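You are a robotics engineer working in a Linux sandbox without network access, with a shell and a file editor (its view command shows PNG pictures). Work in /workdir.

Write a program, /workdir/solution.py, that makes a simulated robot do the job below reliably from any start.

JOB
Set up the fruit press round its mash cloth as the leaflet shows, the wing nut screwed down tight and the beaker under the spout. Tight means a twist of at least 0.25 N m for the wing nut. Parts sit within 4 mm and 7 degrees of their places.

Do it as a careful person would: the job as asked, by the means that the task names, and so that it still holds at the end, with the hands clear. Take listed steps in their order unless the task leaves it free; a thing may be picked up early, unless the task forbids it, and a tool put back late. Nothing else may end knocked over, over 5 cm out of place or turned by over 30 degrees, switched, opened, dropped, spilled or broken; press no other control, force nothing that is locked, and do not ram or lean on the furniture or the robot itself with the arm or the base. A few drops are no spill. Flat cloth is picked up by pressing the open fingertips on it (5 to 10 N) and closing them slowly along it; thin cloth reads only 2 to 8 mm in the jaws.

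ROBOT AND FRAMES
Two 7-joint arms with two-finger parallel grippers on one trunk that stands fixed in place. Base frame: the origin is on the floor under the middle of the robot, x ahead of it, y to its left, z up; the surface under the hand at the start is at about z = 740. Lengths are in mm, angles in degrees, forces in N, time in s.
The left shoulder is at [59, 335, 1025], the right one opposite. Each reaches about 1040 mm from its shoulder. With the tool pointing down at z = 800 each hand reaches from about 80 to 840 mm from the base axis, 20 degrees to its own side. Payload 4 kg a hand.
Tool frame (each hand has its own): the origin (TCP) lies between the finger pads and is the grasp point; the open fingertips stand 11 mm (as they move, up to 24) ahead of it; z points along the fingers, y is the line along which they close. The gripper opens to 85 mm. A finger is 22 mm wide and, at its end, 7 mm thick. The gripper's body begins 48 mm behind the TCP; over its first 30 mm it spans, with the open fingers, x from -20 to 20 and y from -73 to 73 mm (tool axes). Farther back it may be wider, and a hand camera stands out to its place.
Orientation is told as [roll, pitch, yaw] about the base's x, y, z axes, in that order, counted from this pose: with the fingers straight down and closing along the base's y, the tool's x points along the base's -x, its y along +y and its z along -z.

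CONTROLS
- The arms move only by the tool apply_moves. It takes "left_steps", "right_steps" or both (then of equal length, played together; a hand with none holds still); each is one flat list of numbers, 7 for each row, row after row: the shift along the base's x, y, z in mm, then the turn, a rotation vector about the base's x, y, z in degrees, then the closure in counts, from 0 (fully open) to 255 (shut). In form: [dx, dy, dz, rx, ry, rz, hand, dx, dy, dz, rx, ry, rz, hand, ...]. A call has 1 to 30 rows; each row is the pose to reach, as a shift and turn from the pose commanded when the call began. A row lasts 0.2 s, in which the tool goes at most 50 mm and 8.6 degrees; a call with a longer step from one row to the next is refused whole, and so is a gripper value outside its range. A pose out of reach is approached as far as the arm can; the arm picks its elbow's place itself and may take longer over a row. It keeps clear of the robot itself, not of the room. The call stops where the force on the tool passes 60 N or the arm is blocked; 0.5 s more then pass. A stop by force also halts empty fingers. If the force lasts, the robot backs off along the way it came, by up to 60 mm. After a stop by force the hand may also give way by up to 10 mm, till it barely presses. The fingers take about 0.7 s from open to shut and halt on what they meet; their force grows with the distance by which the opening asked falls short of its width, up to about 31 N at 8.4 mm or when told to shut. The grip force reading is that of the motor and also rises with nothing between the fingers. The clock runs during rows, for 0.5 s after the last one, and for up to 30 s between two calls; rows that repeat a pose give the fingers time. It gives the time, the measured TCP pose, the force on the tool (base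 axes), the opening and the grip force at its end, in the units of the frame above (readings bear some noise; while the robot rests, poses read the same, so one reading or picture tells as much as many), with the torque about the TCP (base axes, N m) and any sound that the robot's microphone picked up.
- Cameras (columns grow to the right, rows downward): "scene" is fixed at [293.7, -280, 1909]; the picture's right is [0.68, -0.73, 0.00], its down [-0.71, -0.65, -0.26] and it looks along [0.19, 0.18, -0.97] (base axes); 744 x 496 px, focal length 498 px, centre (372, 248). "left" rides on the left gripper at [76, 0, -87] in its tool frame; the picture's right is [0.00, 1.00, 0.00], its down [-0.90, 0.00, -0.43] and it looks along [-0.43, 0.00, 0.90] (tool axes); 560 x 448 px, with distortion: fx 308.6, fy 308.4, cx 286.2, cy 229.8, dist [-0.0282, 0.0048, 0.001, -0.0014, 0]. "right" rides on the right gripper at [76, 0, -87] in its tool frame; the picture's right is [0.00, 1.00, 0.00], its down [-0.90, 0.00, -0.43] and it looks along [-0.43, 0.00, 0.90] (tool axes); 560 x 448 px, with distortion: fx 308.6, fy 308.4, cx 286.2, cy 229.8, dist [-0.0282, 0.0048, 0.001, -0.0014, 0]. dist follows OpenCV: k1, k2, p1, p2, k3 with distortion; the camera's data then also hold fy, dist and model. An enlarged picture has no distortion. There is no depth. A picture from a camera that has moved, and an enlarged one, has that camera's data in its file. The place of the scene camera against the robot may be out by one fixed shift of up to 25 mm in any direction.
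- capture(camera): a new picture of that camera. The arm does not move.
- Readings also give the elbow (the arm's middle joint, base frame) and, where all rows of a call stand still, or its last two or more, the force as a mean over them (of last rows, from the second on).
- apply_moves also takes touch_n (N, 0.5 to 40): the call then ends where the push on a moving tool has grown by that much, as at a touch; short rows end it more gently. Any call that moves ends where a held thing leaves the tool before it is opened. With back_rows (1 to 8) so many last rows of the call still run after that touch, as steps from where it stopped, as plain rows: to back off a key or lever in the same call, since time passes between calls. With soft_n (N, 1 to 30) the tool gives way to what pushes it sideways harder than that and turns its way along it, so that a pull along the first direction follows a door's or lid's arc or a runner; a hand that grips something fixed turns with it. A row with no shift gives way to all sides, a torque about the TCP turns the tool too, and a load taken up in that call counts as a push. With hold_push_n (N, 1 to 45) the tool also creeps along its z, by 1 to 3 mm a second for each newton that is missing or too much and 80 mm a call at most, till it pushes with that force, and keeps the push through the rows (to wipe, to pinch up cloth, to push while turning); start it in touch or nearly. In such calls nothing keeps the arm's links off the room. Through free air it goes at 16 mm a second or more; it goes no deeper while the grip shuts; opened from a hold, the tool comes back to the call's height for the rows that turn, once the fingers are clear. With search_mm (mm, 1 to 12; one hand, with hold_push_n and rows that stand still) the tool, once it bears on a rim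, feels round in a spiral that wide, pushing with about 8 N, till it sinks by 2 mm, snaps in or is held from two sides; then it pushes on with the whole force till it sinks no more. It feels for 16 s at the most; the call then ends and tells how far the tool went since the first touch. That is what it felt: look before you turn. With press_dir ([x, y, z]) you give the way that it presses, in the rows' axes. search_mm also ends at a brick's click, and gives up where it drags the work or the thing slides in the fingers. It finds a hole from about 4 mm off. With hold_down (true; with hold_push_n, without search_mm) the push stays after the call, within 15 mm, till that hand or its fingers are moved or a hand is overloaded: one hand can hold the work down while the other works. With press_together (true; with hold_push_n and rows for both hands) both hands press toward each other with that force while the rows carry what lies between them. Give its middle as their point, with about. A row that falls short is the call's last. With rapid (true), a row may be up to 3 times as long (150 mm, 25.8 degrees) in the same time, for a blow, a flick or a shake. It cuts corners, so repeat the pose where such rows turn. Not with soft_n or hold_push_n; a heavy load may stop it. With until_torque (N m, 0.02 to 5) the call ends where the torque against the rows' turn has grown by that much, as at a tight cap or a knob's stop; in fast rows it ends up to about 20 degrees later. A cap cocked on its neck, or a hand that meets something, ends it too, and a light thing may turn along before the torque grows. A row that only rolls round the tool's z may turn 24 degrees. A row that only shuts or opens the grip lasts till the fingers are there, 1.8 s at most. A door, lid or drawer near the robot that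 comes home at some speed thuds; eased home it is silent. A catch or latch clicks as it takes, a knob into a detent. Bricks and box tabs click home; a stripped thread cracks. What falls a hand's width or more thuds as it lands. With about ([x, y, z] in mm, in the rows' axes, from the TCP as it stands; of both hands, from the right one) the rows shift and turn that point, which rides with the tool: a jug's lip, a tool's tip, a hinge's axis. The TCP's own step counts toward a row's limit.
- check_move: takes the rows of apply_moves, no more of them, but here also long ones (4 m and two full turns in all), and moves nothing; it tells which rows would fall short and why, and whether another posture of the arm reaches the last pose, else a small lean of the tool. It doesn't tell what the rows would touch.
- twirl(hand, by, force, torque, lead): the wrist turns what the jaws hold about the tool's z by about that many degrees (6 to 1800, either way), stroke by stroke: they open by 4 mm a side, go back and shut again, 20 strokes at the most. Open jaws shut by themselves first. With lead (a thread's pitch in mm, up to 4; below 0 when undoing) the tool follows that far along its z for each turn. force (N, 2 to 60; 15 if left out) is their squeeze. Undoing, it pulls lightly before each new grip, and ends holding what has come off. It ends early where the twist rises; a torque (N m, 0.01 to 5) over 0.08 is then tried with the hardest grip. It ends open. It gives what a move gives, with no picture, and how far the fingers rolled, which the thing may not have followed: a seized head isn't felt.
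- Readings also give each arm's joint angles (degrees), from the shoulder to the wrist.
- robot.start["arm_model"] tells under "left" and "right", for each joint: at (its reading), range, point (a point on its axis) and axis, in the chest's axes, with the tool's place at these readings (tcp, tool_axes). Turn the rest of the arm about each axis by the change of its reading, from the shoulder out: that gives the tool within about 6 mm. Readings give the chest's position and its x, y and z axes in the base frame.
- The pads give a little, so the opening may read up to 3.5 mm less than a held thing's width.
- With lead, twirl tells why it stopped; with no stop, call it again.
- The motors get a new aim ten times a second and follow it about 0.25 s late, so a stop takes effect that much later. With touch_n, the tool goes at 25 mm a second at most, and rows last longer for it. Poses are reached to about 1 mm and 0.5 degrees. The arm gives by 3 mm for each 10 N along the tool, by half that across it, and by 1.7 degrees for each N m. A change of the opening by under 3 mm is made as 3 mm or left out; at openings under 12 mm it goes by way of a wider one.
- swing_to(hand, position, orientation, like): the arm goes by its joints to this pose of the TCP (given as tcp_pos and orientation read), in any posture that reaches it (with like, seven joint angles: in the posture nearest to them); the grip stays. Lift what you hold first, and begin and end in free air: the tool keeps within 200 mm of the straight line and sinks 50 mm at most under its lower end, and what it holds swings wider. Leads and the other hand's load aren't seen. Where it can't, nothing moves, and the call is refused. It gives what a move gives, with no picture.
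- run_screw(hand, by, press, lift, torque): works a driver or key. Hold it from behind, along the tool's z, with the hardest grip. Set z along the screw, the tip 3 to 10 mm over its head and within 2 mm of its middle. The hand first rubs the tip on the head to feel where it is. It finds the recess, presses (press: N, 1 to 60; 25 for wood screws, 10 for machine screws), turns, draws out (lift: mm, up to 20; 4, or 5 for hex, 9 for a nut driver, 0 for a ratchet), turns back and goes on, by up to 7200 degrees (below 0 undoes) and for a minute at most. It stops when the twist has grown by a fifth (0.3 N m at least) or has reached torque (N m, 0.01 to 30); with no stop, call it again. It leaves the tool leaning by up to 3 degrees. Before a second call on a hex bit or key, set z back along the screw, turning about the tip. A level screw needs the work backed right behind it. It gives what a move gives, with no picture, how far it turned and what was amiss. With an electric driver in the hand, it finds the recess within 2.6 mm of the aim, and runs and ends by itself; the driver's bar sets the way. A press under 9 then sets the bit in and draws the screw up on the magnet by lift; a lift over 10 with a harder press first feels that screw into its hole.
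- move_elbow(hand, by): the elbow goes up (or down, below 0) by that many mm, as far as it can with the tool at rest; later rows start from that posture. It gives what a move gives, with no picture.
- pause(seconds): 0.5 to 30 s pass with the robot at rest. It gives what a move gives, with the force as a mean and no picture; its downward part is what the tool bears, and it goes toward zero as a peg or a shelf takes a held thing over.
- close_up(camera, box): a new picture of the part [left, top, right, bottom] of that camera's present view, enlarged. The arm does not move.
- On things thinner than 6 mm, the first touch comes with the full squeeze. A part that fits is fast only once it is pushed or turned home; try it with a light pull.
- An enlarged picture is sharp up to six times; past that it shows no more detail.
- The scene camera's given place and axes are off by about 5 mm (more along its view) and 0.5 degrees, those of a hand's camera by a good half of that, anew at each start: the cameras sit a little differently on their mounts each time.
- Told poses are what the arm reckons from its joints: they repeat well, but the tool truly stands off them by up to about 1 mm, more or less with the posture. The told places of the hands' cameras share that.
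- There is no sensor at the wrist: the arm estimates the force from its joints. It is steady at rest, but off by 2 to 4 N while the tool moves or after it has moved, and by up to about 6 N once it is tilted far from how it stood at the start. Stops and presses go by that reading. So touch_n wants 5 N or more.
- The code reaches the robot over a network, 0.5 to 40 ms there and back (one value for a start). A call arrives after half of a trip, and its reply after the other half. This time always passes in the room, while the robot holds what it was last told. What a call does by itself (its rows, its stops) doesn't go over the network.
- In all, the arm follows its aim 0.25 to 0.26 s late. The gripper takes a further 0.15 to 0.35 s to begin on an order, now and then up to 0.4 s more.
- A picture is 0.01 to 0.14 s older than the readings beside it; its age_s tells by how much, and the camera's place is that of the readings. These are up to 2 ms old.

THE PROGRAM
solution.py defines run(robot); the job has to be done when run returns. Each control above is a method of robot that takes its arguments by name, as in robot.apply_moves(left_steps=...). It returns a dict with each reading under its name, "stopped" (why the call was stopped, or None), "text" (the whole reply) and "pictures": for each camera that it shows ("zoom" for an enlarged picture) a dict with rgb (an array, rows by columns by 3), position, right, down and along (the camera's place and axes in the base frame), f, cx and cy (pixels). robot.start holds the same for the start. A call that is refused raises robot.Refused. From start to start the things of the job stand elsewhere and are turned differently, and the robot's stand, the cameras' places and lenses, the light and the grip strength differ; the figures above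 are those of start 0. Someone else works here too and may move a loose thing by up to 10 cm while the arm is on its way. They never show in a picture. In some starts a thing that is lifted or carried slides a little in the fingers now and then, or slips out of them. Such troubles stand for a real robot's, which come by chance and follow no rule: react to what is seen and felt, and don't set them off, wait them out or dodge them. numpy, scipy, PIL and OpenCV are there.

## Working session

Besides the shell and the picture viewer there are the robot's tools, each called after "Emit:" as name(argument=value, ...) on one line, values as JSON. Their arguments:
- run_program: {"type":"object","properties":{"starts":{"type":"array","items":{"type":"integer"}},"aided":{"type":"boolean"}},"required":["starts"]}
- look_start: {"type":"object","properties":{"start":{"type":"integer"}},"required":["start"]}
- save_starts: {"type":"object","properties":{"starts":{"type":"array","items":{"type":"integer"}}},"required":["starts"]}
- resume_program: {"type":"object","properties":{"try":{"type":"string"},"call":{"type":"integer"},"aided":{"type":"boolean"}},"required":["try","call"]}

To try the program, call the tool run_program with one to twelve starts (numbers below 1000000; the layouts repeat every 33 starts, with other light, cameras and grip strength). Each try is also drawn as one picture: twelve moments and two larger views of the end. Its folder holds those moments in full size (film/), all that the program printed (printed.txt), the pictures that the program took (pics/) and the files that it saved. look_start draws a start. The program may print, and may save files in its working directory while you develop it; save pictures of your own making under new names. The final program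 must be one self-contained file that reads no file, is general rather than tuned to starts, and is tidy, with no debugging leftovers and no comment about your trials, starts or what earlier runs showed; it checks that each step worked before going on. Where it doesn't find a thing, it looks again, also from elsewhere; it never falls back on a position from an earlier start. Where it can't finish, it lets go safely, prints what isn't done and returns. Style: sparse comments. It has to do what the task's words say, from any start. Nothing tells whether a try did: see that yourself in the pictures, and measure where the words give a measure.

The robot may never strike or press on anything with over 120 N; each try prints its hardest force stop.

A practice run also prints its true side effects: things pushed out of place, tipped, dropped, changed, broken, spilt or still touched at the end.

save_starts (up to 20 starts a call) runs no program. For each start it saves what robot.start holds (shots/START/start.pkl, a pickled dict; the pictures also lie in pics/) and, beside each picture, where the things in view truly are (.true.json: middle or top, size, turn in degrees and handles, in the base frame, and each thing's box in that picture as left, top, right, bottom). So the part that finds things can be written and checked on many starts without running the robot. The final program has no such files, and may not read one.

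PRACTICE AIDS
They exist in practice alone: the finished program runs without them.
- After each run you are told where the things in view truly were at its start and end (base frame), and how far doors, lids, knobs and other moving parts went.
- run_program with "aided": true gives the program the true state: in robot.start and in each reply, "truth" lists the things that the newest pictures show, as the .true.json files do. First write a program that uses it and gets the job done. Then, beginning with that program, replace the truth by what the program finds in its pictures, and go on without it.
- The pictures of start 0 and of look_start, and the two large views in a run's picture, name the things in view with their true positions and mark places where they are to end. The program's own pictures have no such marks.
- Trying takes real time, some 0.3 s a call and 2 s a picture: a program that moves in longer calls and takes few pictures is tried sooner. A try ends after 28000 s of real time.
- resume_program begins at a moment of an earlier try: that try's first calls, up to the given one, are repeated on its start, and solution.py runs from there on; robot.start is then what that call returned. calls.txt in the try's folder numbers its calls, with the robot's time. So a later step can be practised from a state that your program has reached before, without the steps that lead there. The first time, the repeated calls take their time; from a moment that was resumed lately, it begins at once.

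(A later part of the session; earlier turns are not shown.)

```bash
cd /workdir; cat src/50_rig.py src/60_scene.py
```

```text
# ---------------------------------------------------------------- the robot's controls

TURNS_COUNT = np.array([1, 1, 1, 3, 3, 3])  # a degree weighs as much as 3 mm


class Setback(Exception):
    """Something did not go as meant; the step is begun afresh."""


class Misfit(Setback):
    """A part has been tried in its place in vain."""


class Arm:
    """One arm with its gripper and camera."""

    def __init__(self, rig, name):
        self.rig, self.name, self.side = rig, name, SIDES[name]
        self.camera = Camera()
        self.closure = 0
        self.aim = self.pose
        self.load = self.hold = self.grip = self.view = None
        self.parked = False

    def reading(self, what):
        return self.rig.readings[f"{self.name}_{what}"]

    @property
    def pose(self):
        pose = shift(*self.reading("tcp_pos"))
        pose[:3, :3] = Rotation.from_euler("xyz", self.reading("orientation"), degrees=True).as_matrix() @ DOWNWARD
        return pose

    @property
    def gap(self):
        return self.reading("finger_gap")

    @property
    def holding(self):
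        return self.load is not None and self.gap > self.grip.width - 3.5

    force = property(lambda self: np.array(self.reading("force")))  # dev

    @property
    def course(self):
        return to_course(self.side, self.pose, self.reading("joint angles")[6])

    def rows(self, poses):
        rows, last = [], np.zeros(3)
        for pose in poses:
            step = difference(self.aim, pose)
            other = step[3:] - 360 * unit(step[3:])
            last = min(step[3:], other, key=lambda r: np.linalg.norm(r - last))
            rows += [*step[:3], *last, self.closure]
        return {f"{self.name}_steps": [round(float(v), 3) for v in rows]}

    def play(self, poses, **options):
        """Runs through the poses, one a row; tells why it ended early, or None."""
        for first in range(0, len(poses), 30):
            chunk = poses[first:first + 30]
            reply = self.rig.call("apply_moves", **self.rows(chunk), **options)
            trouble = reply["stopped"] or ("out of reach" if "out of reach" in reply["text"] else None)
            self.aim = self.halted_on([self.aim] + list(chunk), trouble) if trouble else chunk[-1]
            if trouble and "left the tool" in trouble and self.load is None:
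                return self.play(self.still_ahead(poses[first:]), **options)
            if trouble:
                return trouble
        return None

    def still_ahead(self, poses):
        return poses[int(np.argmin([np.linalg.norm(difference(self.aim, pose) * TURNS_COUNT) for pose in poses])):]

    def feel(self, poses, force):
        """Like play, but ends at a touch; as the force reading may jump in free air, a touch has to come twice."""
        last = np.full(3, np.inf)
        while True:
            trouble = self.play(poses, touch_n=force)
            if not trouble or "as much as was asked" not in trouble or np.linalg.norm(self.pose[:3, 3] - last) < 3:
                return trouble
            last, poses = self.pose[:3, 3], self.still_ahead(poses)

    def take_bearing(self):
        """In free air the tool is on average where it was sent, so the readings correct the reckoned aim."""
        lag = difference(self.aim, self.pose)
        self.aim = moved(self.aim, lag * (0.3 if (np.abs(lag) < [1.6, 1.6, 1.6, 1, 1, 1]).all() else 0.8))

    @property
    def wound_up(self):
        _, lift, twist = self.reading("joint angles")[:3]
        return abs(twist) > 105 or abs(twist) > 50 and lift < 3

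    def lift_elbow(self):
        """The routes are planned for an elbow that is up."""
        sag = posture(self.side, self.pose)[4][2] - self.reading("elbow")[2]
        if sag > 25 and not self.wound_up:
            self.rig.call("move_elbow", hand=self.name, by=float(sag))
            note("elbow", round(sag), self.reading("joint angles"), difference(self.aim, self.pose), self.rig.readings["clock"])  # dev

    def ease_joints(self):
        """Frees an arm that has run into the ends of its joints."""
        last_joint = self.reading("joint angles")[6]
        if abs(last_joint) > 168:
            self.glide(self.aim @ turn(z=-25 * self.side * np.sign(last_joint)), 10)
        self.rig.call("move_elbow", hand=self.name, by=150.0)

    def unwind(self):
        """Swings into the plain posture for the present pose."""
        _, roll, bend, spin, _ = posture(self.side, self.pose)
        like = [-self.side * bearing(self.side, self.pose[:3, 3]), 25, 0, 85, roll, bend, spin]
        self.rig.call("swing_to", hand=self.name, position=self.reading("tcp_pos"),
                      orientation=self.reading("orientation"), like=[float(angle) for angle in like])
        note("unwind", self.reading("joint angles"), difference(self.aim, self.pose), self.rig.readings["clock"])  # dev
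        self.aim = self.pose

    def halted_on(self, poses, trouble):
        """After a stop the commanded pose lies on the line of the row in which it came."""
        row = re.search(r"row (\d+)", trouble)
        if row and 0 < int(row[1]) < len(poses):
            weights = TURNS_COUNT ** 2
            for k in range(int(row[1]), 0, -1):
                line = difference(poses[k - 1], poses[k])
                if line @ line > 0.01:
                    share = (difference(poses[k - 1], self.pose) * weights) @ line / ((line * weights) @ line)
                    aim = moved(poses[k - 1], share * line)
                    return aim if np.abs(difference(aim, self.pose)).max() < 3 else self.pose
        return self.pose

    def paced(self, courses, speed):
        """Rows through these courses that start and end gently."""
        poses = []
        for a, b in zip(courses, courses[1:]):
            fine = from_course(self.side, np.linspace(a, b, 9))
            steps = np.array([difference(p, q) for p, q in zip(fine, fine[1:])])
            count = 8 * max(np.linalg.norm(steps[:, :3], axis=1).max() / speed,
                            np.linalg.norm(steps[:, 3:], axis=1).max() / min(8.0, speed / 3))
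            pace = np.minimum(np.arange(1, np.ceil(count) + 3), np.arange(np.ceil(count) + 2, 0, -1)).clip(0, 3)
            while pace.sum() < 3 * count:
                pace = np.insert(pace, len(pace) // 2, min(3, pace.max() + 1))
            share = np.cumsum(pace) / pace.sum()
            poses += list(from_course(self.side, a + share[:, None] * (b - a)))
        return poses

    def glide(self, goal, speed, touch=None):
        """A short straight move; speed in mm a row."""
        step = difference(self.aim, goal)
        count = int(np.ceil(max(np.linalg.norm(step[:3]) / speed, np.linalg.norm(step[3:]) / 6, 1)))
        poses = [moved(self.aim, step * (i + 1) / count) for i in range(count)] + [goal]
        return self.feel(poses, touch) if touch else self.play(poses)

    def ask_gap(self, gap):
        """The opening that goes with the next rows."""
        self.closure = int(np.clip(round((OPEN - gap) / 0.334), 0, 255))

    def set_gap(self, gap):
        self.ask_gap(gap)
        return self.play([self.aim] * 2)

    def look(self, at=None, radius=0.0):
        """A picture of the hand's camera; enlarged round a ball if one is given."""
        if at is None:
            picture = self.rig.robot.capture(camera=self.name)["pictures"][self.name]
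        else:
            whole = self.view
            size = np.clip(2 * radius * whole.scale(at), 120, whole.height) * np.array([1.25, 1])
            corner = np.clip(whole.project(at) - size / 2, 0, [whole.width, whole.height] - size)
            box = [int(v) for v in np.r_[corner, corner + size]]
            picture = self.rig.robot.close_up(camera=self.name, box=box)["pictures"]["zoom"]
        view = View(picture, self.camera, at is not None)
        self.camera.tool_offsets.append(inverse(view.told) @ self.pose)
        view.tool = view.told @ self.camera.tool
        view.screens.append((gripper_shape(round(self.gap)), view.tool, 1.5))
        if at is None:
            self.view = view
        return view


class Rig:
    def __init__(self, robot):
        self.robot = robot
        self.readings = robot.start
        self.arms = [Arm(self, name) for name in SIDES]

    def call(self, control, **arguments):
        try:
            self.readings = getattr(self.robot, control)(**arguments)
        except self.robot.Refused as refusal:
            raise Setback(f"{control} was refused: {refusal}") from refusal
        return self.readings


# ---------------------------------------------------------------- getting about and knowing where things are

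STEADY = np.array([2.0, 2.0, 0.3, 0.06, 0.06, 0.5])
SEATED = np.array([2.0, 2.0, 2.0, 3.0, 3.0, 3.0])
LEVEL = np.array([2.0, 2.0, 0.2, 0.2, 0.2, 3.0])


class Workplace:
    """The two arms and what is known of the things on the table."""

    def __init__(self, robot):
        self.rig = Rig(robot)
        self.arms = {arm.side: arm for arm in self.rig.arms}
        self.things = [Thing(UNSEEN, shift(z=TABLE))]
        self.rng = np.random.default_rng(0)
        self.focus = self.table = None

    def of_kind(self, kind):
        return [thing for thing in self.things if thing.kind is kind]

    @property
    def base(self):
        return self.of_kind(BASE)[0]

    @property
    def assembly(self):
        return [thing for thing in self.things if thing.kind is BASE or thing.place]

    @property
    def solid_things(self):
        return [thing for thing in self.things if thing.kind is not UNSEEN]

    def on_press(self, thing):
        x, y, _ = apply(inverse(self.base.pose) @ thing.pose, thing.shape.middle)
        return abs(x) < 115 and -165 < y < 110

    def slots(self):
        return [holder.pose @ shift(x, 0, 30.3) for holder in self.of_kind(HOLDER) for x in (-32, 32)]

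    def free_slots(self):
        return [slot for slot in self.slots()
                if not any(alike(STAPLE, slot, staple.pose) for staple in self.of_kind(STAPLE))]

    def table_spots(self, thing, orientation, count):
        """Spots at which a part can wait turned like this: one for each of a few free places and each heading."""
        poses = thing.shape.resting(orientation) @ np.array(likenesses(thing.kind))
        return [Spot(shift(*place, TABLE) @ turn(z=yaw) @ poses, [(0, 0, 40), (0, 0, 14)])
                for place in free_places(thing, self.things, self.table, count)
                for yaw in range(0, thing.kind.period if tilt(orientation) < 5 else 360, 30)]

    def stands(self, thing):
        """Spots at which a part can wait upright."""
        if thing.kind is not STAPLE:
            return self.table_spots(thing, np.eye(4), 5)
        return [Spot(raised(slot, 4) @ np.array(likenesses(STAPLE)), [(0, 0, 46), (0, 0, 23)], support=holder)
                for holder in self.of_kind(HOLDER) for slot in self.free_slots()]

    def beds(self, thing):
        """Spots at which a part can wait on its side."""
        return self.table_spots(thing, thing.kind.bed, 3)

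    def park(self, arm):
        if not arm.parked:
            self.go(arm, tool_pose((400, 570 * arm.side, 1080), 140 * arm.side))
            arm.parked = True
        if arm.wound_up:
            arm.unwind()

    def travel(self, arm, pose):
        self.park(self.arms[-arm.side])
        if arm.wound_up:
            self.park(arm)
        self.go(arm, pose)

    def go(self, arm, pose):
        balls = hand_balls(arm.gap, arm.load and arm.load.shape, arm.hold)
        obstacles = [thing for thing in self.things if thing is not arm.load]
        routes = (plan_route(arm.side, arm.course, to_course(arm.side, pose), balls, obstacles, dome, self.rng)
                  for dome in [base.pose[:2, 3] for base in self.of_kind(BASE)] + [None])
        route = next((route for route in routes if route is not None), None)
        if route is None:
            raise Setback("no clear way for the arm")
        arm.parked = False
        trouble = arm.play(arm.paced(route, 32 if arm.load else 45) + [pose])
        note(f"    go {arm.name} {arm.reading('joint angles')} {self.rig.readings['clock']}")  # dev
        if trouble == "out of reach":
            arm.ease_joints()
        if trouble:
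            raise Setback(f"the arm was stopped: {trouble}")
        arm.lift_elbow()
        arm.take_bearing()

    def viewpoints(self, arm, target, distance, spin=180.0, slant=0.0):
        """Poses from which the hand can look at the target, those nearest this spin and slant first."""
        angles = np.array(list(itertools.product(range(0, 360, 15), range(45, 140, 9))))
        poses = np.array([viewpoint(target, distance, *pair) for pair in angles])
        strains = strain(arm.side, poses)
        spins = 180 - arm.side * posture(arm.side, poses)[3]
        costs = np.abs(spins - spin) / 50 + np.abs(np.abs(angles[:, 1] - 90) - slant) / 15 + strains ** 2
        order = [k for k in np.argsort(costs) if strains[k] < 0.85 and arm.side * poses[k, 1, 3] > -330][:40]
        if not order:
            return []
        balls = hand_balls(OPEN, arm.load and arm.load.shape, arm.hold)
        gaps = clearance(arm.side, poses[order], balls, [thing for thing in self.things if thing is not arm.load])
        return poses[order][gaps >= ROOMY - 1]

    def look_at(self, arm, target, distance, spin=180.0, slant=0.0):
        """A list with a view of the target, empty if the arm cannot get one."""
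        for pose in self.viewpoints(arm, np.asarray(target, float), distance, spin, slant)[:3]:
            try:
                self.travel(arm, pose)
            except Setback:
                arm.aim = arm.pose
                continue
            view = arm.look()
            if arm.load:
                view.screens.append((arm.load.shape, view.tool @ arm.hold, 2.0))
            return [view]
        return []

    def table_views(self, variant=0):
        views = []
        for arm in self.arms.values():
            for x, y, spin in ((470, 440, 180), (750, 400, 130), (790, 110, 200), (470, 130, 250)):
                spin = 180 + arm.side * wrap(spin - 180 + 110 * variant, 280)
                views += self.look_at(arm, (x, arm.side * y, TABLE), 450, spin, 12 * (variant % 3))
        for view in views:
            view.learn_cast()
        return views

    def base_views(self, arms):
        return [view for arm in arms for spin in (100, 0, -100)
                for view in self.look_at(arm, self.base.pose[:3, 3] + 110 * UP, 330, 180 + arm.side * spin, 25)]

    def missing(self, kind):
        return kind.count - len(self.of_kind(kind))

    def colours_of(self, views, thing):
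        whole = [view for view in views if not view.enlarged]
        return colour_fit(whole, thing.kind, thing.pose, screens_of(self.solid_things, thing))

    def fill_slots(self, views):
        for staple in (Thing(STAPLE, slot) for slot in self.free_slots()):
            if self.missing(STAPLE) and self.colours_of(views, staple)[0] > 0.15:
                self.things.append(staple)

    def still_there(self, views, thing):
        if self.colours_of(views, thing)[1] < 0.5:
            return True
        least = thing.kind.least_score
        if thing.kind is STAPLE:
            return self.colours_of(views, thing)[0] > 0.7 * least
        fit = settle(views, thing, screens_of(self.things, thing))
        note(f"  still there? {thing.kind.name} e{fit:.2f} c{self.colours_of(views, thing)[0]:.2f}")  # dev
        return fit > 0.68 or fit > min(1.7 * least, 0.56) and fit * self.colours_of(views, thing)[0] > 0.7 * least

    def forget_moved(self, views):
        """Forgets the loose things that these views show to be gone."""
        for thing in list(self.things):
            if thing.kind in (STAPLE, *LOOSE) and not thing.place and not self.still_there(views, thing):
                note(f"gone: {thing.kind.name} {thing.pose[:3, 3]}")  # dev
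                self.things.remove(thing)

    def seek(self, kind, views, near):
        """Looks closely at the likeliest places for a missing thing; tells whether it was found."""
        screens = screens_of(self.solid_things)
        for point in stray_points(views, kind, screens, near)[:3]:
            arm = max(self.rig.arms, key=lambda arm: arm.side * point[1] - 200 * arm.parked)
            close = []
            for spin in (80, 180, 280):
                for view in self.look_at(arm, point, 180 + 1.5 * kind.shape.radius, spin, 25):
                    close += [view, arm.look(point, 45)] if kind is STAPLE else [view]
            whole = [view for view in close if not view.enlarged]
            points = [other for other in stray_points(whole, kind, screens, point)
                      if np.linalg.norm((other - point)[:2]) < 90]
            note(f"SEEK {kind.name} at {point} in {len(close)} views: {points[:2]}")  # dev
            likely = self.free_slots() if kind is STAPLE else []
            found = next(filter(None, (find_stray(close, kind, p, self.solid_things, likely) for p in points[:3])), [])
            sketch(close, found, "seek")  # dev
            if found:
                self.things += found
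                note(f"FOUND {kind.name} {found[0].middle} {heading(found[0].pose):.0f} t{tilt(found[0].pose):.0f}")  # dev
                return True
        return False

    def refresh(self, views, near):
        """Brings the map of the loose things up to date; tells whether all of them are in it."""
        self.forget_moved(views)
        return all([all(self.seek(kind, views, near) for _ in range(self.missing(kind))) for kind in (*LOOSE, STAPLE)])

    def fit_assembly(self, views, parts, motion, spread, reach):
        """How well these parts of the press fit the views after about this motion, and the motion found."""
        frame = motion @ self.base.pose @ shift(z=CLOTH_TOP)
        copies = [Thing(thing.kind, motion @ thing.pose) for thing in parts]
        change, fit = refine(views, copies, spread, screens_of([t for t in self.things if t not in parts]), frame, reach)
        step = difference(frame, change @ frame)
        note(f"  assembly {step} e{fit:.2f}")  # dev
        return fit, moved(frame, step * [1, 1, 0, 0, 0, 1]) @ inverse(frame) @ motion

    def check_assembly(self, views, but=None):
        """Lets the map follow any shift of the press over the table that these views show."""
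        parts = [thing for thing in self.assembly if thing is not but]
        fit, motion = self.fit_assembly(views, parts, np.eye(4), STEADY, 2.5)
        if fit < 0.55:
            poses = [shift(x, y) @ self.base.pose @ turn(z=yaw)
                     for x, y, yaw in itertools.product((-75, 0, 75), (-75, 0, 75), range(-18, 19, 6))]
            loads = screens_of([arm.load for arm in self.rig.arms if arm.load])
            far = sweep([view for view in views if not view.enlarged], BASE.shape, poses, np.eye(3)[:2], 36, 4.0, loads)
            far_fit, far_motion = self.fit_assembly(views, parts, far @ inverse(self.base.pose), ON_TABLE, 6)
            if far_fit > max(fit + 0.1, 0.5):
                note("PRESS MOVED", difference(self.base.pose, far_motion @ self.base.pose))  # dev
                fit, motion = far_fit, far_motion
        if fit < 0.25:
            raise Setback("the press is not where it was")
        for thing in self.assembly:
            thing.pose = motion @ thing.pose

    def inspect(self, views, thing, place):
        """Fits a part that should be in this place to the views; tells whether it is there."""
        screens, meant, options = screens_of(self.things, thing), thing.pose, []
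        for thing.pose, spread, doubt in ((meant, LEVEL, 0), (meant, SEATED, 0.1 / len(views) ** 2)):
            options.append((settle(views, thing, screens, spread, 2.5) - doubt, thing.pose))
        fit, thing.pose = max(options, key=lambda option: option[0])
        distance, angle = misfit(place, inverse(self.base.pose) @ thing.pose)
        sketch(views, self.assembly + [thing], "verify")  # dev
        note(f"VERIFY {place.name} {distance:.1f} mm {angle:.1f} deg e{options[0][0]:.2f}/{options[1][0]:.2f}")  # dev
        colours, shown = self.colours_of(views, thing)
        note(f"  colours {colours:.2f} {shown:.2f}")  # dev
        absent = thing.kind in (STAPLE, PLATE, BEAKER) and shown > 0.2 and colours < 0.2
        return fit > 0.4 and not absent and distance < 3.2 and angle < 5.5

    def look_again(self, arm, near, views, everywhere):
        """Looks round the place where something went wrong and, if need be, over the whole table."""
        views += [view for spin in (110, 250) for view in self.look_at(arm, np.r_[near[:2], TABLE], 380, spin, 18)]
        complete = self.refresh(views, near) and not everywhere
        for variant in range(2):
            complete = complete or self.refresh(self.table_views(variant + everywhere), near)

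    def find_rest(self, views):
        if self.missing(LEAFLET):
            self.things += find_leaflet(views, self.solid_things)
        for kind in LOOSE:
            self.things += find(views, kind, self.missing(kind), self.solid_things)
        self.fill_slots(views)

    def find_base(self):
        """Finds the base and roughly how the cameras sit; looks anew if the views disagree on its place."""
        unseen = list(self.things)
        for variant in range(3):
            self.things = list(unseen)
            for arm in self.rig.arms:
                arm.camera.mount = np.eye(4)
            views = self.table_views(variant)
            self.things += find(views, BASE, 1, [])
            if not self.missing(BASE):
                views += self.base_views(self.rig.arms[::-1])
                calibrate(views, [self.base], 18)
                fits = [settle([view], Thing(BASE, self.base.pose), [], STEADY, 2.5) for view in views
                        if len(view.visible(BASE.shape, self.base.pose)) > 60]
                note("base fits", np.array(fits))  # dev
                if min(fits, default=0) > 0.45:
                    break
        if self.missing(BASE):
            raise Setback("the press base is not in sight")
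        return views

    def survey(self):
        """Finds everything and learns how the hand cameras sit."""
        views = self.find_base()
        self.find_rest(views)
        calibrate(views, [thing for thing in self.solid_things if thing.kind not in (LEAFLET, STAPLE)])
        for variant in range(3):
            if any(self.missing(kind) for kind in (LEAFLET, STAPLE, *LOOSE)):
                self.find_rest(self.table_views(variant) if variant else views)
        self.things = self.solid_things
        self.table = outline_of(self.things)
        for arm in self.arms.values():  # dev
            note(arm.name, difference(np.eye(4), arm.camera.mount))  # dev
        for thing in self.things:  # dev
            note(thing.kind.name, thing.pose[:3, 3].round(1), round(heading(thing.pose), 1), round(tilt(thing.pose), 2))  # dev
```

```bash
cd /workdir; cat src/70_handle.py
```

```text
# ---------------------------------------------------------------- taking parts and putting them down

NEARBY = np.array([3.0, 3.0, 0.3, 0.1, 0.1, 3.0])
GRIPPED = np.array([0.7, 0.6, 0.5, 0.8, 1.0, 0.8])
STILL = np.array([0.12, 0.12, 0.12, 0.2, 0.2, 0.2])
SAGGED = np.array([0.4, 0.4, 5.0, 0.8, 2.0, 0.8])
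SLID = np.array([2.0, 1.0, 3.0, 2.0, 5.0, 2.0])


class Handler(Workplace):
    def pictures(self, arm, thing):
        """The hand's view, and an enlarged one as well if the thing is small."""
        views = [arm.look()]
        if thing.kind is STAPLE:
            pose = views[0].tool @ arm.hold if thing is arm.load else thing.pose
            views.append(arm.look(apply(pose, (0, 0, -12)), 32))
        return views

    def confirm(self, arm, thing):
        """Fits a thing that is about to be taken to a fresh view; raises if it is not there."""
        views, screens = self.pictures(arm, thing), screens_of(self.things, thing)
        before = thing.pose
        fit = settle(views, thing, screens, NEARBY, 2.5)
        if fit < 0.5:
            found = Thing(thing.kind, before)
            sweep_table(views[:1], found, screens, 12, 12)
            fit, thing.pose = max((fit, thing.pose), (settle(views, found, screens, NEARBY, 2.5) - 0.08, found.pose),
                                  key=lambda option: option[0])
        colours, shown = self.colours_of(views, thing)
        note(f"confirm {thing.kind.name} {difference(before, thing.pose)} e{fit:.2f} c{colours:.2f} n{shown:.2f}")  # dev
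        sketch(views, [thing], "confirm")  # dev
        if fit < 0.36 or shown > 0.3 and colours < (0.05 if thing.kind in (NUT, STAPLE) else 0.5):
            self.things.remove(thing)
            raise Setback(f"the {thing.kind.name} is not where it was")
        return views[0]

    def lift(self, arm, spot):
        """Lifts the load straight up, or back along the spot's way in if something stands over it."""
        start, others = arm.aim, [thing for thing in self.things if thing is not arm.load]
        way = np.array([(0, 0, 25), (0, 0, LIFT)])
        balls = hand_balls(arm.gap, arm.load.shape, arm.hold)
        if spot.place and clearance(arm.side, [raised(start, z) for z in (25, 35, LIFT)], balls, others).min() < -1:
            way = spot.way_in[::-1]
        if any(arm.glide(shift(*offset) @ start, 5, touch=12) for offset in way[:-1]) \
                or arm.glide(shift(*way[-1]) @ start, 10):
            name = arm.load.kind.name
            if arm.holding:
                arm.glide(start, 5, touch=12)
                self.let_go(arm, 4)
            raise Setback(f"the {name} did not come up")
        arm.take_bearing()

    def take(self, move):
        arm, grip, thing = self.arms[move.side], move.grip, move.thing
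        on_thing = inverse(thing.pose) @ move.source @ grip.pose
        opening = pick_opening(arm.side, thing.pose @ on_thing, grip.width, self.things)[1]
        arm.ask_gap(opening)
        self.travel(arm, raised(thing.pose @ on_thing, LIFT))
        view = self.confirm(arm, thing)
        aim = thing.pose @ on_thing @ inverse(view.tool) @ arm.pose
        met = arm.glide(raised(aim, 32), 8) or arm.glide(aim, 5, touch=8)
        if not met:
            arm.set_gap(grip.width - 5 if thing.kind is BEAKER else 0)
        note(f"  gripped {met} gap {arm.gap} of {grip.width} force {arm.force} off {difference(aim, arm.pose)}")  # dev
        if met or abs(arm.gap - grip.width) > 3.4:
            thing.bad_grips.append(grip.pose)
            arm.set_gap(opening)
            arm.glide(raised(aim, LIFT), 8)
            raise Setback(f"the fingers did not get hold of the {thing.kind.name}")
        thing.pose, thing.place = thing.pose @ on_thing @ inverse(grip.pose), None
        arm.load, arm.grip, arm.hold = thing, grip, inverse(grip.pose)
        fit, arm.hold = self.fit_hold(arm, self.pictures(arm, thing), arm.hold, GRIPPED, 2.5)
        note(f"  grasp {difference(np.eye(4), arm.hold @ arm.grip.pose)} e{fit:.2f}")  # dev
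        self.lift(arm, move.spot)
        self.check_hold(arm, self.pictures(arm, thing))

    def fit_hold(self, arm, views, hold, spread, reach):
        """How well the load fits the views when it may differ so much from this hold, and the hold found."""
        thing, tool = arm.load, views[0].tool
        hanging = tool @ shift(z=fingertip(arm.gap) - 6) @ turn(y=np.degrees(np.arctan2(-tool[2, 0], -tool[2, 2])))
        thing.pose = tool @ hold
        motion, fit = refine(views, [thing], spread, screens_of(self.things, thing), hanging, reach)
        return fit, inverse(tool) @ motion @ thing.pose

    def check_hold(self, arm, views):
        """Measures anew how the load sits in the fingers, in which it may have slid down or swung."""
        thing, tool = arm.load, views[0].tool
        pads = tool @ shift(z=fingertip(arm.gap) - 6)
        down = unit(tool[2, 1] * tool[:3, 1] - UP)
        swung = [shift(*5 * down) @ nudge(pads, [0, 0, 0, 0, angle, 0]) @ tool @ arm.hold for angle in range(-25, 26, 5)]
        slid = sweep(views, thing.shape, swung, np.array([down, 0.4 * np.cross(down, tool[:3, 1])]), 10, 1.25,
                     screens_of(self.things, thing))
        guesses = (arm.hold, STILL, 0.6), (arm.hold, SAGGED, 3.0), (inverse(tool) @ slid, SLID, 2.0)
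        options = [self.fit_hold(arm, views, *guess) for guess in guesses]
        fit, arm.hold = options[np.argmax([fit - doubt for (fit, _), doubt in zip(options, (0, 0.1, 0.2))])]
        thing.pose = tool @ arm.hold
        note(f"  hold {difference(np.eye(4), arm.hold @ arm.grip.pose)} e{'/'.join(f'{o[0]:.2f}' for o in options)} gap {arm.gap} f {arm.force}")  # dev
        if fit < 0.2 or not arm.holding:
            raise Setback(f"the {thing.kind.name} is not in the fingers as it was")

    def between_lugs(self, views, goal):
        """A staple's goal, moved to the middle between the two holes as these views show them."""
        lugs = [Thing(LUG, self.base.pose @ turn(z=90 - 90 * np.sign((inverse(self.base.pose) @ goal)[1, 3]))
                      @ shift(*LUG_HOLE * [k, 1], TRAY_FLOOR + LUG_TOP)) for k in (1, -1)]
        before = np.array([lug.pose[:3, 3] for lug in lugs])
        for lug in lugs:
            settle(views, lug, screens_of(self.of_kind(STAPLE)), ON_TABLE * [0.2, 0.2, 1, 1, 1, 0.1], 1.5)
        after = np.array([lug.pose[:3, 3] for lug in lugs])
        note("  lugs", apply(inverse(self.base.pose), after).ravel())  # dev
        a, b = before[1] - before[0], after[1] - after[0]
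        return moved(goal, np.r_[(after - before).mean(0), np.degrees(np.cross(unit(a), unit(b))) * 0.5 * UP])

    def sight(self, arm, spot, index):
        """The aim that would bring the load to this pose of the spot, as the hand's camera now sees the two."""
        views = self.pictures(arm, arm.load)
        self.check_hold(arm, views)
        if spot.place:
            self.check_assembly(views)
        elif spot.support:
            settle(views, spot.support, screens_of(self.things, spot.support))
        goal = spot.poses[index]
        if spot.place and spot.place.kind is STAPLE:
            goal = self.between_lugs(views, goal)
        sketch(views, self.assembly + [arm.load], "sight")  # dev
        return goal @ inverse(arm.load.pose) @ arm.pose

    def line_up(self, arm, spot, index):
        """Brings the load over its seat; gives the aim at which it would sit there."""
        for attempt in range(3):
            arm.take_bearing()
            seat = self.sight(arm, spot, index)
            error = difference(arm.aim @ arm.hold, shift(*spot.way_in[-1]) @ seat @ arm.hold)
            note(f"  line up {error} lag {difference(arm.aim, arm.pose)}")  # dev
            if np.abs(error).max() > 12:
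                raise Setback(f"the {arm.load.kind.name} has shifted in the fingers")
            if np.abs(error).max() < 1.5 or attempt == 2:
                return seat
            arm.glide(shift(*spot.way_in[-1]) @ seat, 3)

    def lower(self, arm, spot, seat):
        """Lowers the load till it bears; tells how far above the seat that was."""
        top = arm.aim[2, 3] - seat[2, 3]
        heights = [top] + [z for z in (*range(46, 12, -4), 12, 10, 8, 6, 4, 2, 0.5, -1, -1) if z < top - 1]
        stopped = arm.feel([shift(*spot.at_height(z)) @ seat for z in heights], 8)
        note(f"  lowered: {(stopped or '')[:18]} left {arm.pose[2, 3] - seat[2, 3]:.1f} force {arm.force} lag {difference(arm.aim, arm.pose)}")  # dev
        if not arm.holding:
            raise Setback(f"the {arm.load.kind.name} slipped out")
        return arm.pose[2, 3] - seat[2, 3]

    def goal_cost(self, arm, spot):
        """The cost of putting the load down at this spot as it is held now, and the best pose's index."""
        others = [thing for thing in self.things if thing is not arm.load]
        best = best_goal(arm.side, arm.load.kind, Grip(inverse(arm.hold), arm.grip.width, 0), spot, others)
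        if best[1] is None and np.abs(difference(np.eye(4), arm.hold @ arm.grip.pose)).max() < 4:
            return best_goal(arm.side, arm.load.kind, arm.grip, spot, others)
        return best

    def goal_index(self, arm, spot):
        index = self.goal_cost(arm, spot)[1]
        if index is None:
            raise Setback(f"the {arm.load.kind.name} cannot be put there as it is held")
        return index

    def come_near(self, arm, entry):
        """Stops over this pose of the load, above the spindle if it can, to see that the press is still there."""
        lowest = apply(entry, arm.load.shape.corners)[:, 2].min()
        balls = hand_balls(arm.gap, arm.load.shape, arm.hold)
        others = [thing for thing in self.things if thing is not arm.load]
        for rise in np.arange(min(TABLE + SPINDLE_TOP + 10 - lowest, 130), 30, -20):
            stop = raised(entry, rise) @ inverse(arm.hold)
            if strain(arm.side, stop) < 0.95 and clearance(arm.side, [stop], balls, others)[0] > 10:
                self.travel(arm, stop)
                views = self.pictures(arm, arm.load)
                self.check_hold(arm, views)
                try:
                    return self.check_assembly(views)
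                except Setback:
                    return self.check_assembly(self.base_views([arm]))

    def put(self, arm, spot):
        thing, index = arm.load, self.goal_index(arm, spot)
        if spot.place:
            planned = spot.poses[index] @ inverse(arm.hold)
            self.come_near(arm, shift(*spot.way_in[0]) @ spot.poses[index])
            if np.abs(difference(planned, spot.poses[index] @ inverse(arm.hold))).max() > 4:
                index = self.goal_index(arm, spot)
        self.travel(arm, shift(*spot.way_in[0]) @ spot.poses[index] @ inverse(arm.hold))
        seat = self.sight(arm, spot, index)
        if np.abs(difference(arm.aim, shift(*spot.way_in[0]) @ seat)).max() > 6:
            raise Setback(f"the {thing.kind.name} has shifted in the fingers")
        try:
            self.seat(arm, spot, index, seat)
        except Setback:
            for offset in spot.way_in[::-1]:
                if arm.holding and offset[2] > arm.aim[2, 3] - seat[2, 3]:
                    arm.glide(shift(*offset) @ seat, 5, touch=12)
            raise
        thing.pose = spot.poses[index]
        if thing.kind is NUT:
            thing.pose = thing.pose @ turn(z=heading(arm.pose @ arm.hold) - heading(thing.pose))
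        self.let_go(arm, spot.slack)

    def seat(self, arm, spot, index, seat):
        for offset in spot.way_in[1:]:
            if arm.glide(shift(*offset) @ seat, 5, touch=10):
                raise Setback(f"the {arm.load.kind.name} met something on its way in")
        allowance = np.inf if not spot.support else 2.5 if arm.load.kind is BLOCK else 5.0
        for miss in ((0, 0), (1, 0), (-1, 0), (0, 1), (0, -1)):
            seat = self.line_up(arm, spot, index)
            mark("lower")  # dev
            if self.lower(arm, spot, nudge(self.base.pose, [*miss, 0, 0, 0, 0]) @ seat) < allowance:
                if not spot.place or arm.load.kind is not NUT or self.start_thread(arm):
                    return
            arm.glide(shift(*spot.way_in[-1]) @ seat, 5, touch=12)
        raise Misfit(f"the {arm.load.kind.name} does not go into its place")

    def start_thread(self, arm):
        """Presses the nut on while turning it a little; tells whether a light pull then finds it fast."""
        start = arm.pose
        axis = shift(*(start @ arm.hold)[:3, 3])
        arm.play([nudge(axis, [0, 0, -depth, 0, 0, -angle]) @ start
                  for depth, angle in ((2, 0), (4, 0), (4, 0), (4, 5), (4, 10), (4, 15), (4, 20))])
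        pressed = arm.pose
        arm.glide(raised(arm.aim, pressed[2, 3] - arm.aim[2, 3] + 3.5), 3)
        fast = arm.pose[2, 3] - pressed[2, 3] < 1.8
        note(f"  thread: pressed {pressed[2, 3] - start[2, 3]:.1f} z {(pressed @ arm.hold)[2, 3] - TABLE:.1f} rose {arm.pose[2, 3] - pressed[2, 3]:.1f} force {arm.force}")  # dev
        arm.glide(raised(arm.aim, -3.5), 3)
        return fast

    def let_go(self, arm, slack):
        arm.set_gap(arm.grip.width + 2 * slack)
        arm.load = None
        way = way_out(arm.side, arm.pose, arm.gap, self.things)[1]
        note(f"  let go: gap {arm.gap} force {arm.force} way {way}")  # dev
        start = arm.aim
        if arm.play([shift(*(share * way)) @ start for share in (0.04, 0.1, 0.18, 0.3, 0.45, 0.65, 0.85, 1, 1)]):
            raise Setback("the hand was caught on its way out")
        arm.take_bearing()

    def carry_out(self, move):
        """Takes a part and puts it down; a part that is still held after a setback is tried again."""
        arm = self.arms[move.side]
        self.focus = arm, move.thing.pose[:3, 3]
        self.take(move)
        for attempt in range(3):
            try:
                return self.put(arm, move.spot)
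            except Setback as setback:
                if not arm.holding or attempt == 2 or isinstance(setback, Misfit):
                    move.thing.bad_grips.append(move.grip.pose)
                    raise
                note("SETBACK, trying again:", setback)  # dev

    def slide_out(self, thing):
        """Presses the shut fingertips lightly on a part that cannot be gripped and draws it toward more room."""
        slide = choose_slide(thing, self.things, self.table)
        if slide:
            side, pose, way = slide
            arm = self.arms[side]
            self.focus = arm, thing.middle + way
            arm.ask_gap(0)
            self.travel(arm, raised(pose, LIFT))
            self.confirm(arm, thing)
            self.things.remove(thing)
            arm.glide(raised(pose, -6), 3, touch=6)
            note(f"SLIDE {thing.kind.name} by {way} from {difference(pose, arm.pose)} f {arm.force}")  # dev
            arm.play([shift(*share * way) @ arm.aim for share in np.linspace(-0.3, 1, 26).clip(0)],
                     hold_push_n=7, press_dir=[0, 0, -1])
            arm.aim = arm.pose
            note(f"  slid to {difference(pose, arm.pose)} f {arm.force}")  # dev
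            arm.glide(raised(arm.aim, LIFT), 8)

    def set_down(self, arm):
        """Puts the load back on the table, by touch alone if need be."""
        thing = arm.load
        with contextlib.suppress(Setback):
            self.check_hold(arm, self.pictures(arm, thing))
            spots = joined(self.stands(thing)) + joined(self.beds(thing))
            for spot in [spot for spot in spots if self.goal_cost(arm, spot)[1] is not None][:1]:
                self.put(arm, spot)
        if arm.holding:
            for place in free_places(thing, self.things, self.table, 8):
                over = from_course(arm.side, np.r_[place, TABLE + 150, arm.course[3:]])[0]
                over[:2, 3] += place - apply(over @ arm.hold, thing.shape.middle)[:2]
                if strain(arm.side, np.array([over, raised(over, -130)]), True).max() < 1:
                    with contextlib.suppress(Setback):
                        self.travel(arm, over)
                        break
            arm.glide(raised(arm.aim, TABLE + 15 - arm.aim[2, 3]), 5, touch=8)
            self.focus = arm, arm.pose[:3, 3]
            thing.pose = arm.pose @ arm.hold
            self.let_go(arm, 8)
        self.back_off(arm)

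    def back_off(self, arm):
        """Lifts the hand clear after a setback and takes note of a load that is gone."""
        self.rig.call("pause", seconds=1.0)
        arm.aim = arm.pose
        if arm.load and not arm.holding:
            self.things.remove(arm.load)
            self.focus, arm.load = (arm, arm.pose[:3, 3]), None
        others = [thing for thing in self.things if thing is not arm.load]
        if clearance(arm.side, [arm.pose], hand_balls(arm.gap, arm.load and arm.load.shape, arm.hold), others)[0] < 4:
            way = 40 * UP if arm.load else way_out(arm.side, arm.pose, arm.gap, others)[1]
            arm.glide(shift(*way) @ arm.aim, 5, touch=15)
```

```bash
cd /workdir; cat src/75_nut.py src/80_job.py
```

```text
# ---------------------------------------------------------------- screwing the nut down

SPANNER_GAP = 48.0
LAST_ROLL = 105.0
TIGHT = 0.7  # N m, with room for the error of the reading
ON_SPINDLE = np.array([0.4, 0.4, 5.0, 0.3, 0.3, 8.0])


class Spanner:
    """The half-open fingers astride the nut's hub: rolled about the tool's axis, they push on both wings."""

    def __init__(self, side, axis, lean):
        self.side, self.lean = side, lean
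        self.lift = 40 + 0.6 * lean
        self.level = tool_pose(axis + (NUT_SEAT + 12) * UP, bearing(side, axis) + 180, lean)
        self.level = self.level @ shift(z=6 - fingertip(SPANNER_GAP))
        worst = strain(side, np.array([self.pose(0), self.pose(0, True)])).max()
        self.cost = (lean / 20) ** 2 + 2 * worst ** 2 + 10 * max(worst - 0.9, 0)

    def pose(self, roll, lifted=False):
        return raised(self.level @ turn(z=roll), self.lift * lifted)

    def rolls(self, start, end, step, lifted=False):
        return [self.pose(roll, lifted) for roll in np.linspace(start, end, int(abs(end - start) / step) + 2)]

    def meets_wings(self, nut):
        """The roll, early in the wrist's range, at which the fingers come to the wings."""
        return wrap(heading(self.level) - heading(nut.pose) + 57 + 10, 180) - 10


class Fitter(Handler):
    def locate_nut(self, arm, nut):
        """Fits the nut's turn and height on the spindle to a fresh view; tells the height."""
        views = [arm.look()]
        self.check_assembly(views, nut)
        screens, foot = screens_of(self.things, nut), self.base.pose
        poses = [foot @ shift(z=NUT_SEAT + z) @ turn(z=yaw) for z in (0, 4, 8, 12) for yaw in range(0, 180, 5)]
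        nut.pose = sweep(views, nut.shape, poses, np.eye(3)[:2], 0, 1.5, screens)
        fit = settle(views, nut, screens, ON_SPINDLE, 2.0)
        sketch(views, self.assembly + [nut], "nut")  # dev
        note(f"  nut at {(inverse(foot) @ nut.pose)[:3, 3]} yaw {heading(nut.pose):.0f} e{fit:.2f}")  # dev
        if fit < 0.3:
            raise Setback("the wing nut is not on the spindle")
        return nut.pose[2, 3] - TABLE

    def choose_spanner(self):
        return min((Spanner(side, self.base.pose[:3, 3], lean) for side in self.arms for lean in range(0, 29, 2)),
                   key=lambda spanner: spanner.cost + 0.2 * self.arms[spanner.side].parked)

    def stroke(self, arm, spanner, start, stride, twists):
        """One stroke from above the nut and back; tells whether the nut is tight, and the roll reached."""
        if arm.glide(spanner.pose(start), 5, touch=8):
            arm.glide(spanner.pose(start, True), 8)
            raise Setback("the fingers landed on the wing nut")
        roll, wary, twist = start, 0, 0.0
        while roll < LAST_ROLL - 3 and twist < TIGHT:
            goal = roll + 5 if wary else min(roll + stride, LAST_ROLL)
            rolls = spanner.rolls(roll, goal, 8 + stride / 18)
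            stopped = arm.play(rolls[-1:]) if wary else arm.play(rolls, until_torque=0.5)
            if stopped and "torque grew" not in stopped:
                raise Setback(f"the hand was stopped at the wing nut: {stopped}")
            roll = (roll + goal) / 2 + heading(inverse(spanner.pose((roll + goal) / 2)) @ arm.aim)
            twists.append(arm.reading("wrist_torque")[2])
            twist = twists[-1] - np.median(twists)
            wary = 6 if stopped or twist > 0.3 else max(wary - 1, 0)
            if wary:  # dev
                note(f"   roll {roll:.0f} {(stopped or '')[:18]} twist {twist:.2f} F {arm.force} gap {arm.gap} lag {difference(arm.aim, arm.pose)}")  # dev
        note(f"  stroke {start:.0f}..{roll:.0f} {np.array(twists[-9:])} {self.rig.readings['clock']}")  # dev
        tight = twist >= TIGHT
        back = spanner.rolls(roll, roll - (45 if tight else 25), 7)
        if arm.play(back + [raised(back[-1], spanner.lift * share) for share in (0.2, 0.6, 1, 1)]):
            raise Setback("the hand was caught at the wing nut")
        return tight, roll

    def screw_down(self, nut):
        """Turns the nut until it is tight, or no longer comes down; tells whether it is tight."""
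        spanner = self.choose_spanner()
        arm = self.arms[spanner.side]
        self.focus = arm, nut.pose[:3, 3]
        note(f"=== screw {arm.name} lean {spanner.lean} cost {spanner.cost:.2f}")  # dev
        arm.ask_gap(SPANNER_GAP)
        self.travel(arm, spanner.pose(spanner.meets_wings(nut) - 35, True))
        height, twists = self.locate_nut(arm, nut), [0.0]
        spanner = Spanner(arm.side, self.base.pose[:3, 3], spanner.lean)
        start = spanner.meets_wings(nut) - 35
        arm.glide(spanner.pose(start, True), 8)
        for count in range(24):
            near_seat = height - count % 4 < NUT_SEAT + 3.5
            tight, roll = self.stroke(arm, spanner, start, 24 if near_seat else 220, twists)
            if tight or count % 4 == 3:
                before, height = height, self.locate_nut(arm, nut)
                if tight or height > before - 1.5:
                    return tight and height < NUT_SEAT + 4
            start = roll - 215
            if arm.play(spanner.rolls(roll - 25, start, 22, True)):
                raise Setback("the hand was stopped over the wing nut")
        return False
# ---------------------------------------------------------------- the job

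MOST_TRIES = 45
MOST_IN_A_ROW = 6
MOST_SECONDS = 8000


class Job(Fitter):
    def __init__(self, robot):
        super().__init__(robot)
        self.tight = False

    def open_places(self, step):
        return [place for place in step if not any(thing.place is place for thing in self.things)]

    def choose(self, places):
        """The next move toward these places, such that the step's other place is also served well."""
        kind = places[0].kind
        parts = [thing for thing in self.of_kind(kind) if not thing.place]
        if not parts:
            raise Setback(f"no {places[0].name} is in sight")
        for thing in filter(self.on_press, parts):
            parts, places = [thing], [self.nearest_place(thing, places)]
        sides = {side: 0.2 * arm.parked for side, arm in self.arms.items()}
        for thing in parts:
            move = thing.toppled and kind is not STAPLE and self.stand_up(thing, sides)
            if move:
                return move
        spots = {place: place.spots(self.base) for place in places}
        moves = {(thing, place): choose_way(thing, spots[place], self.things, sides)
                 for thing in parts for place in places}
        costs = {pair: move.cost if move else 9.0 for pair, move in moves.items()}
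        pairs = min((list(zip(chosen, order)) for chosen in itertools.permutations(parts, min(len(parts), len(places)))
                     for order in itertools.permutations(places)), key=lambda pairs: sum(costs[pair] for pair in pairs))
        thing, place = min(pairs, key=costs.get)
        move = self.better_way(thing, spots[place], sides, moves[thing, place])
        if move is None:
            self.slide_out(thing)
            raise Setback(f"the {place.name} could not be taken to its place from where it lay")
        return move

    def stand_up(self, thing, sides):
        """The next move toward setting a toppled part upright, or None."""
        stands = joined(self.stands(thing))
        return (choose_way(thing, stands, self.things, sides)
                or choose_detour(thing, self.table_spots(thing, thing.pose, 3), stands, self.things, sides)
                or choose_detour(thing, self.beds(thing), stands, self.things, sides))

    def bring_out(self, thing, sides):
        """A move that takes a part, lying as it does, to some open place where it may be easier to grip; or None."""
        spots = self.table_spots(thing, thing.pose, 2)
        moves = (choose_move(thing, spots[k], self.things, sides) for k in self.rng.permutation(len(spots)))
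        return next(filter(None, moves), None)

    def make_room(self, thing, spots, sides, bound):
        """The move of a placed part on to these spots, if this one can then have its place more easily."""
        for placed in self.of_kind(thing.kind):
            if placed.place:
                others = [other for other in self.things if other is not placed]
                second = choose_way(thing, placed.place.spots(self.base), others, sides, bound)
                return second and choose_way(placed, spots, self.things, sides, bound + 1 - second.cost)
        return None

    def better_way(self, thing, spots, sides, move):
        """The move itself, or, if it is a hard one or there is none, the first of an easier way."""
        bound = move.cost - 1.5 if move else np.inf
        if bound < 2:
            return move
        if thing.kind is STAPLE and not thing.toppled:
            move = self.make_room(thing, spots, sides, bound) or move
        if thing.kind is not STAPLE or not any(alike(STAPLE, slot, thing.pose) for slot in self.slots()):
            move = choose_detour(thing, self.stands(thing), spots, self.things, sides, bound) or move
        if move is None and thing.kind is STAPLE:
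            move = choose_detour(thing, self.beds(thing), spots, self.things, sides)
        if move is None and thing.toppled:
            move = self.stand_up(thing, sides) or self.bring_out(thing, sides)
        return move

    def nearest_place(self, thing, places):
        return min(places, key=lambda place: sum(misfit(place, inverse(self.base.pose) @ thing.pose)))

    def serve(self, places):
        """Moves one part and sees how it sits."""
        move = self.choose(places)
        arm, thing, place = self.arms[move.side], move.thing, move.spot.place
        note(f"=== {place.name if place else 'detour ' + thing.kind.name} {arm.name} cost {move.cost:.1f} width {move.grip.width} lean {180 - tilt(move.source @ move.grip.pose):.0f} clock {self.rig.readings['clock']}")  # dev
        self.carry_out(move)
        if place:
            views = self.pictures(arm, thing)
            self.check_assembly(views)
            if not self.inspect(views, thing, place):
                raise Setback(f"the {place.name} does not seem to sit right")
            thing.place = place

    def review_press(self, arm):
        """Looks at the press from several sides and settles which of the latest parts are in their places."""
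        views = self.base_views([arm]) or self.base_views([self.arms[-arm.side]])
        self.check_assembly(views)
        begun = [step for step in STEPS if len(self.open_places(step)) < len(step)]
        for thing in self.things:
            if begun and thing.place in begun[-1] and not self.inspect(views, thing, thing.place):
                thing.place = None
        for thing in self.things:
            places = [place for place in self.next_places() if place.kind is thing.kind]
            if places and not thing.place and self.on_press(thing):
                place = self.nearest_place(thing, places)
                thing.place = place if self.inspect(views, thing, place) else None
        return views

    def next_places(self):
        return next(filter(None, map(self.open_places, STEPS)), [])

    def recover(self, thoroughly):
        """Empties the hands and brings the map up to date."""
        for arm in self.arms.values():
            if not arm.parked:
                self.back_off(arm)
            if arm.load:
                self.set_down(arm)
        arm, near = self.focus
        self.look_again(arm, near, self.review_press(arm), thoroughly)

    def advance(self):
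        """Does the next thing that is due; tells whether there was any."""
        nuts = [thing for thing in self.of_kind(NUT) if thing.place]
        mark("step")  # dev
        if nuts and not self.tight:
            self.tight = self.screw_down(nuts[0])
            if not self.tight:
                if nuts[0].pose[2, 3] > TABLE + NUT_SEAT + 9.5:
                    nuts[0].place = None
                    self.serve(self.next_places())
                raise Setback("the wing nut has not come down tight")
        elif self.next_places():
            self.serve(self.next_places())
        else:
            return False
        return True

    def work(self):
        self.focus = self.rig.arms[0], self.base.pose[:3, 3]
        in_a_row = 0
        for _ in range(MOST_TRIES):
            try:
                if in_a_row:
                    mark("recover")  # dev
                    self.recover(in_a_row > 1)
                if not self.advance():
                    return
                in_a_row = 0
            except Setback as setback:
                print(f"Setback: {setback}")
                note(f"SETBACK {setback}")  # dev
                in_a_row += 1
                if in_a_row == MOST_IN_A_ROW or self.rig.readings["clock"] > MOST_SECONDS:
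                    return

    def finish(self):
        """Lets go of anything still held, takes the hands away and tells what is not done."""
        for arm in self.arms.values():
            try:
                if not arm.parked:
                    self.back_off(arm)
                if arm.load:
                    self.set_down(arm)
                self.park(arm)
            except Setback as setback:
                print(f"Setback: {setback}")
        undone = [place.name for step in STEPS for place in self.open_places(step)]
        undone += [] if self.tight else ["tightening the wing nut"]
        print("Not done: " + ", ".join(undone) if undone else "The fruit press is set up.")


def run(robot):
    job = Job(robot)
    try:
        job.survey()
        job.work()
    except Setback as setback:
        print(f"Setback: {setback}")
    job.finish()
```

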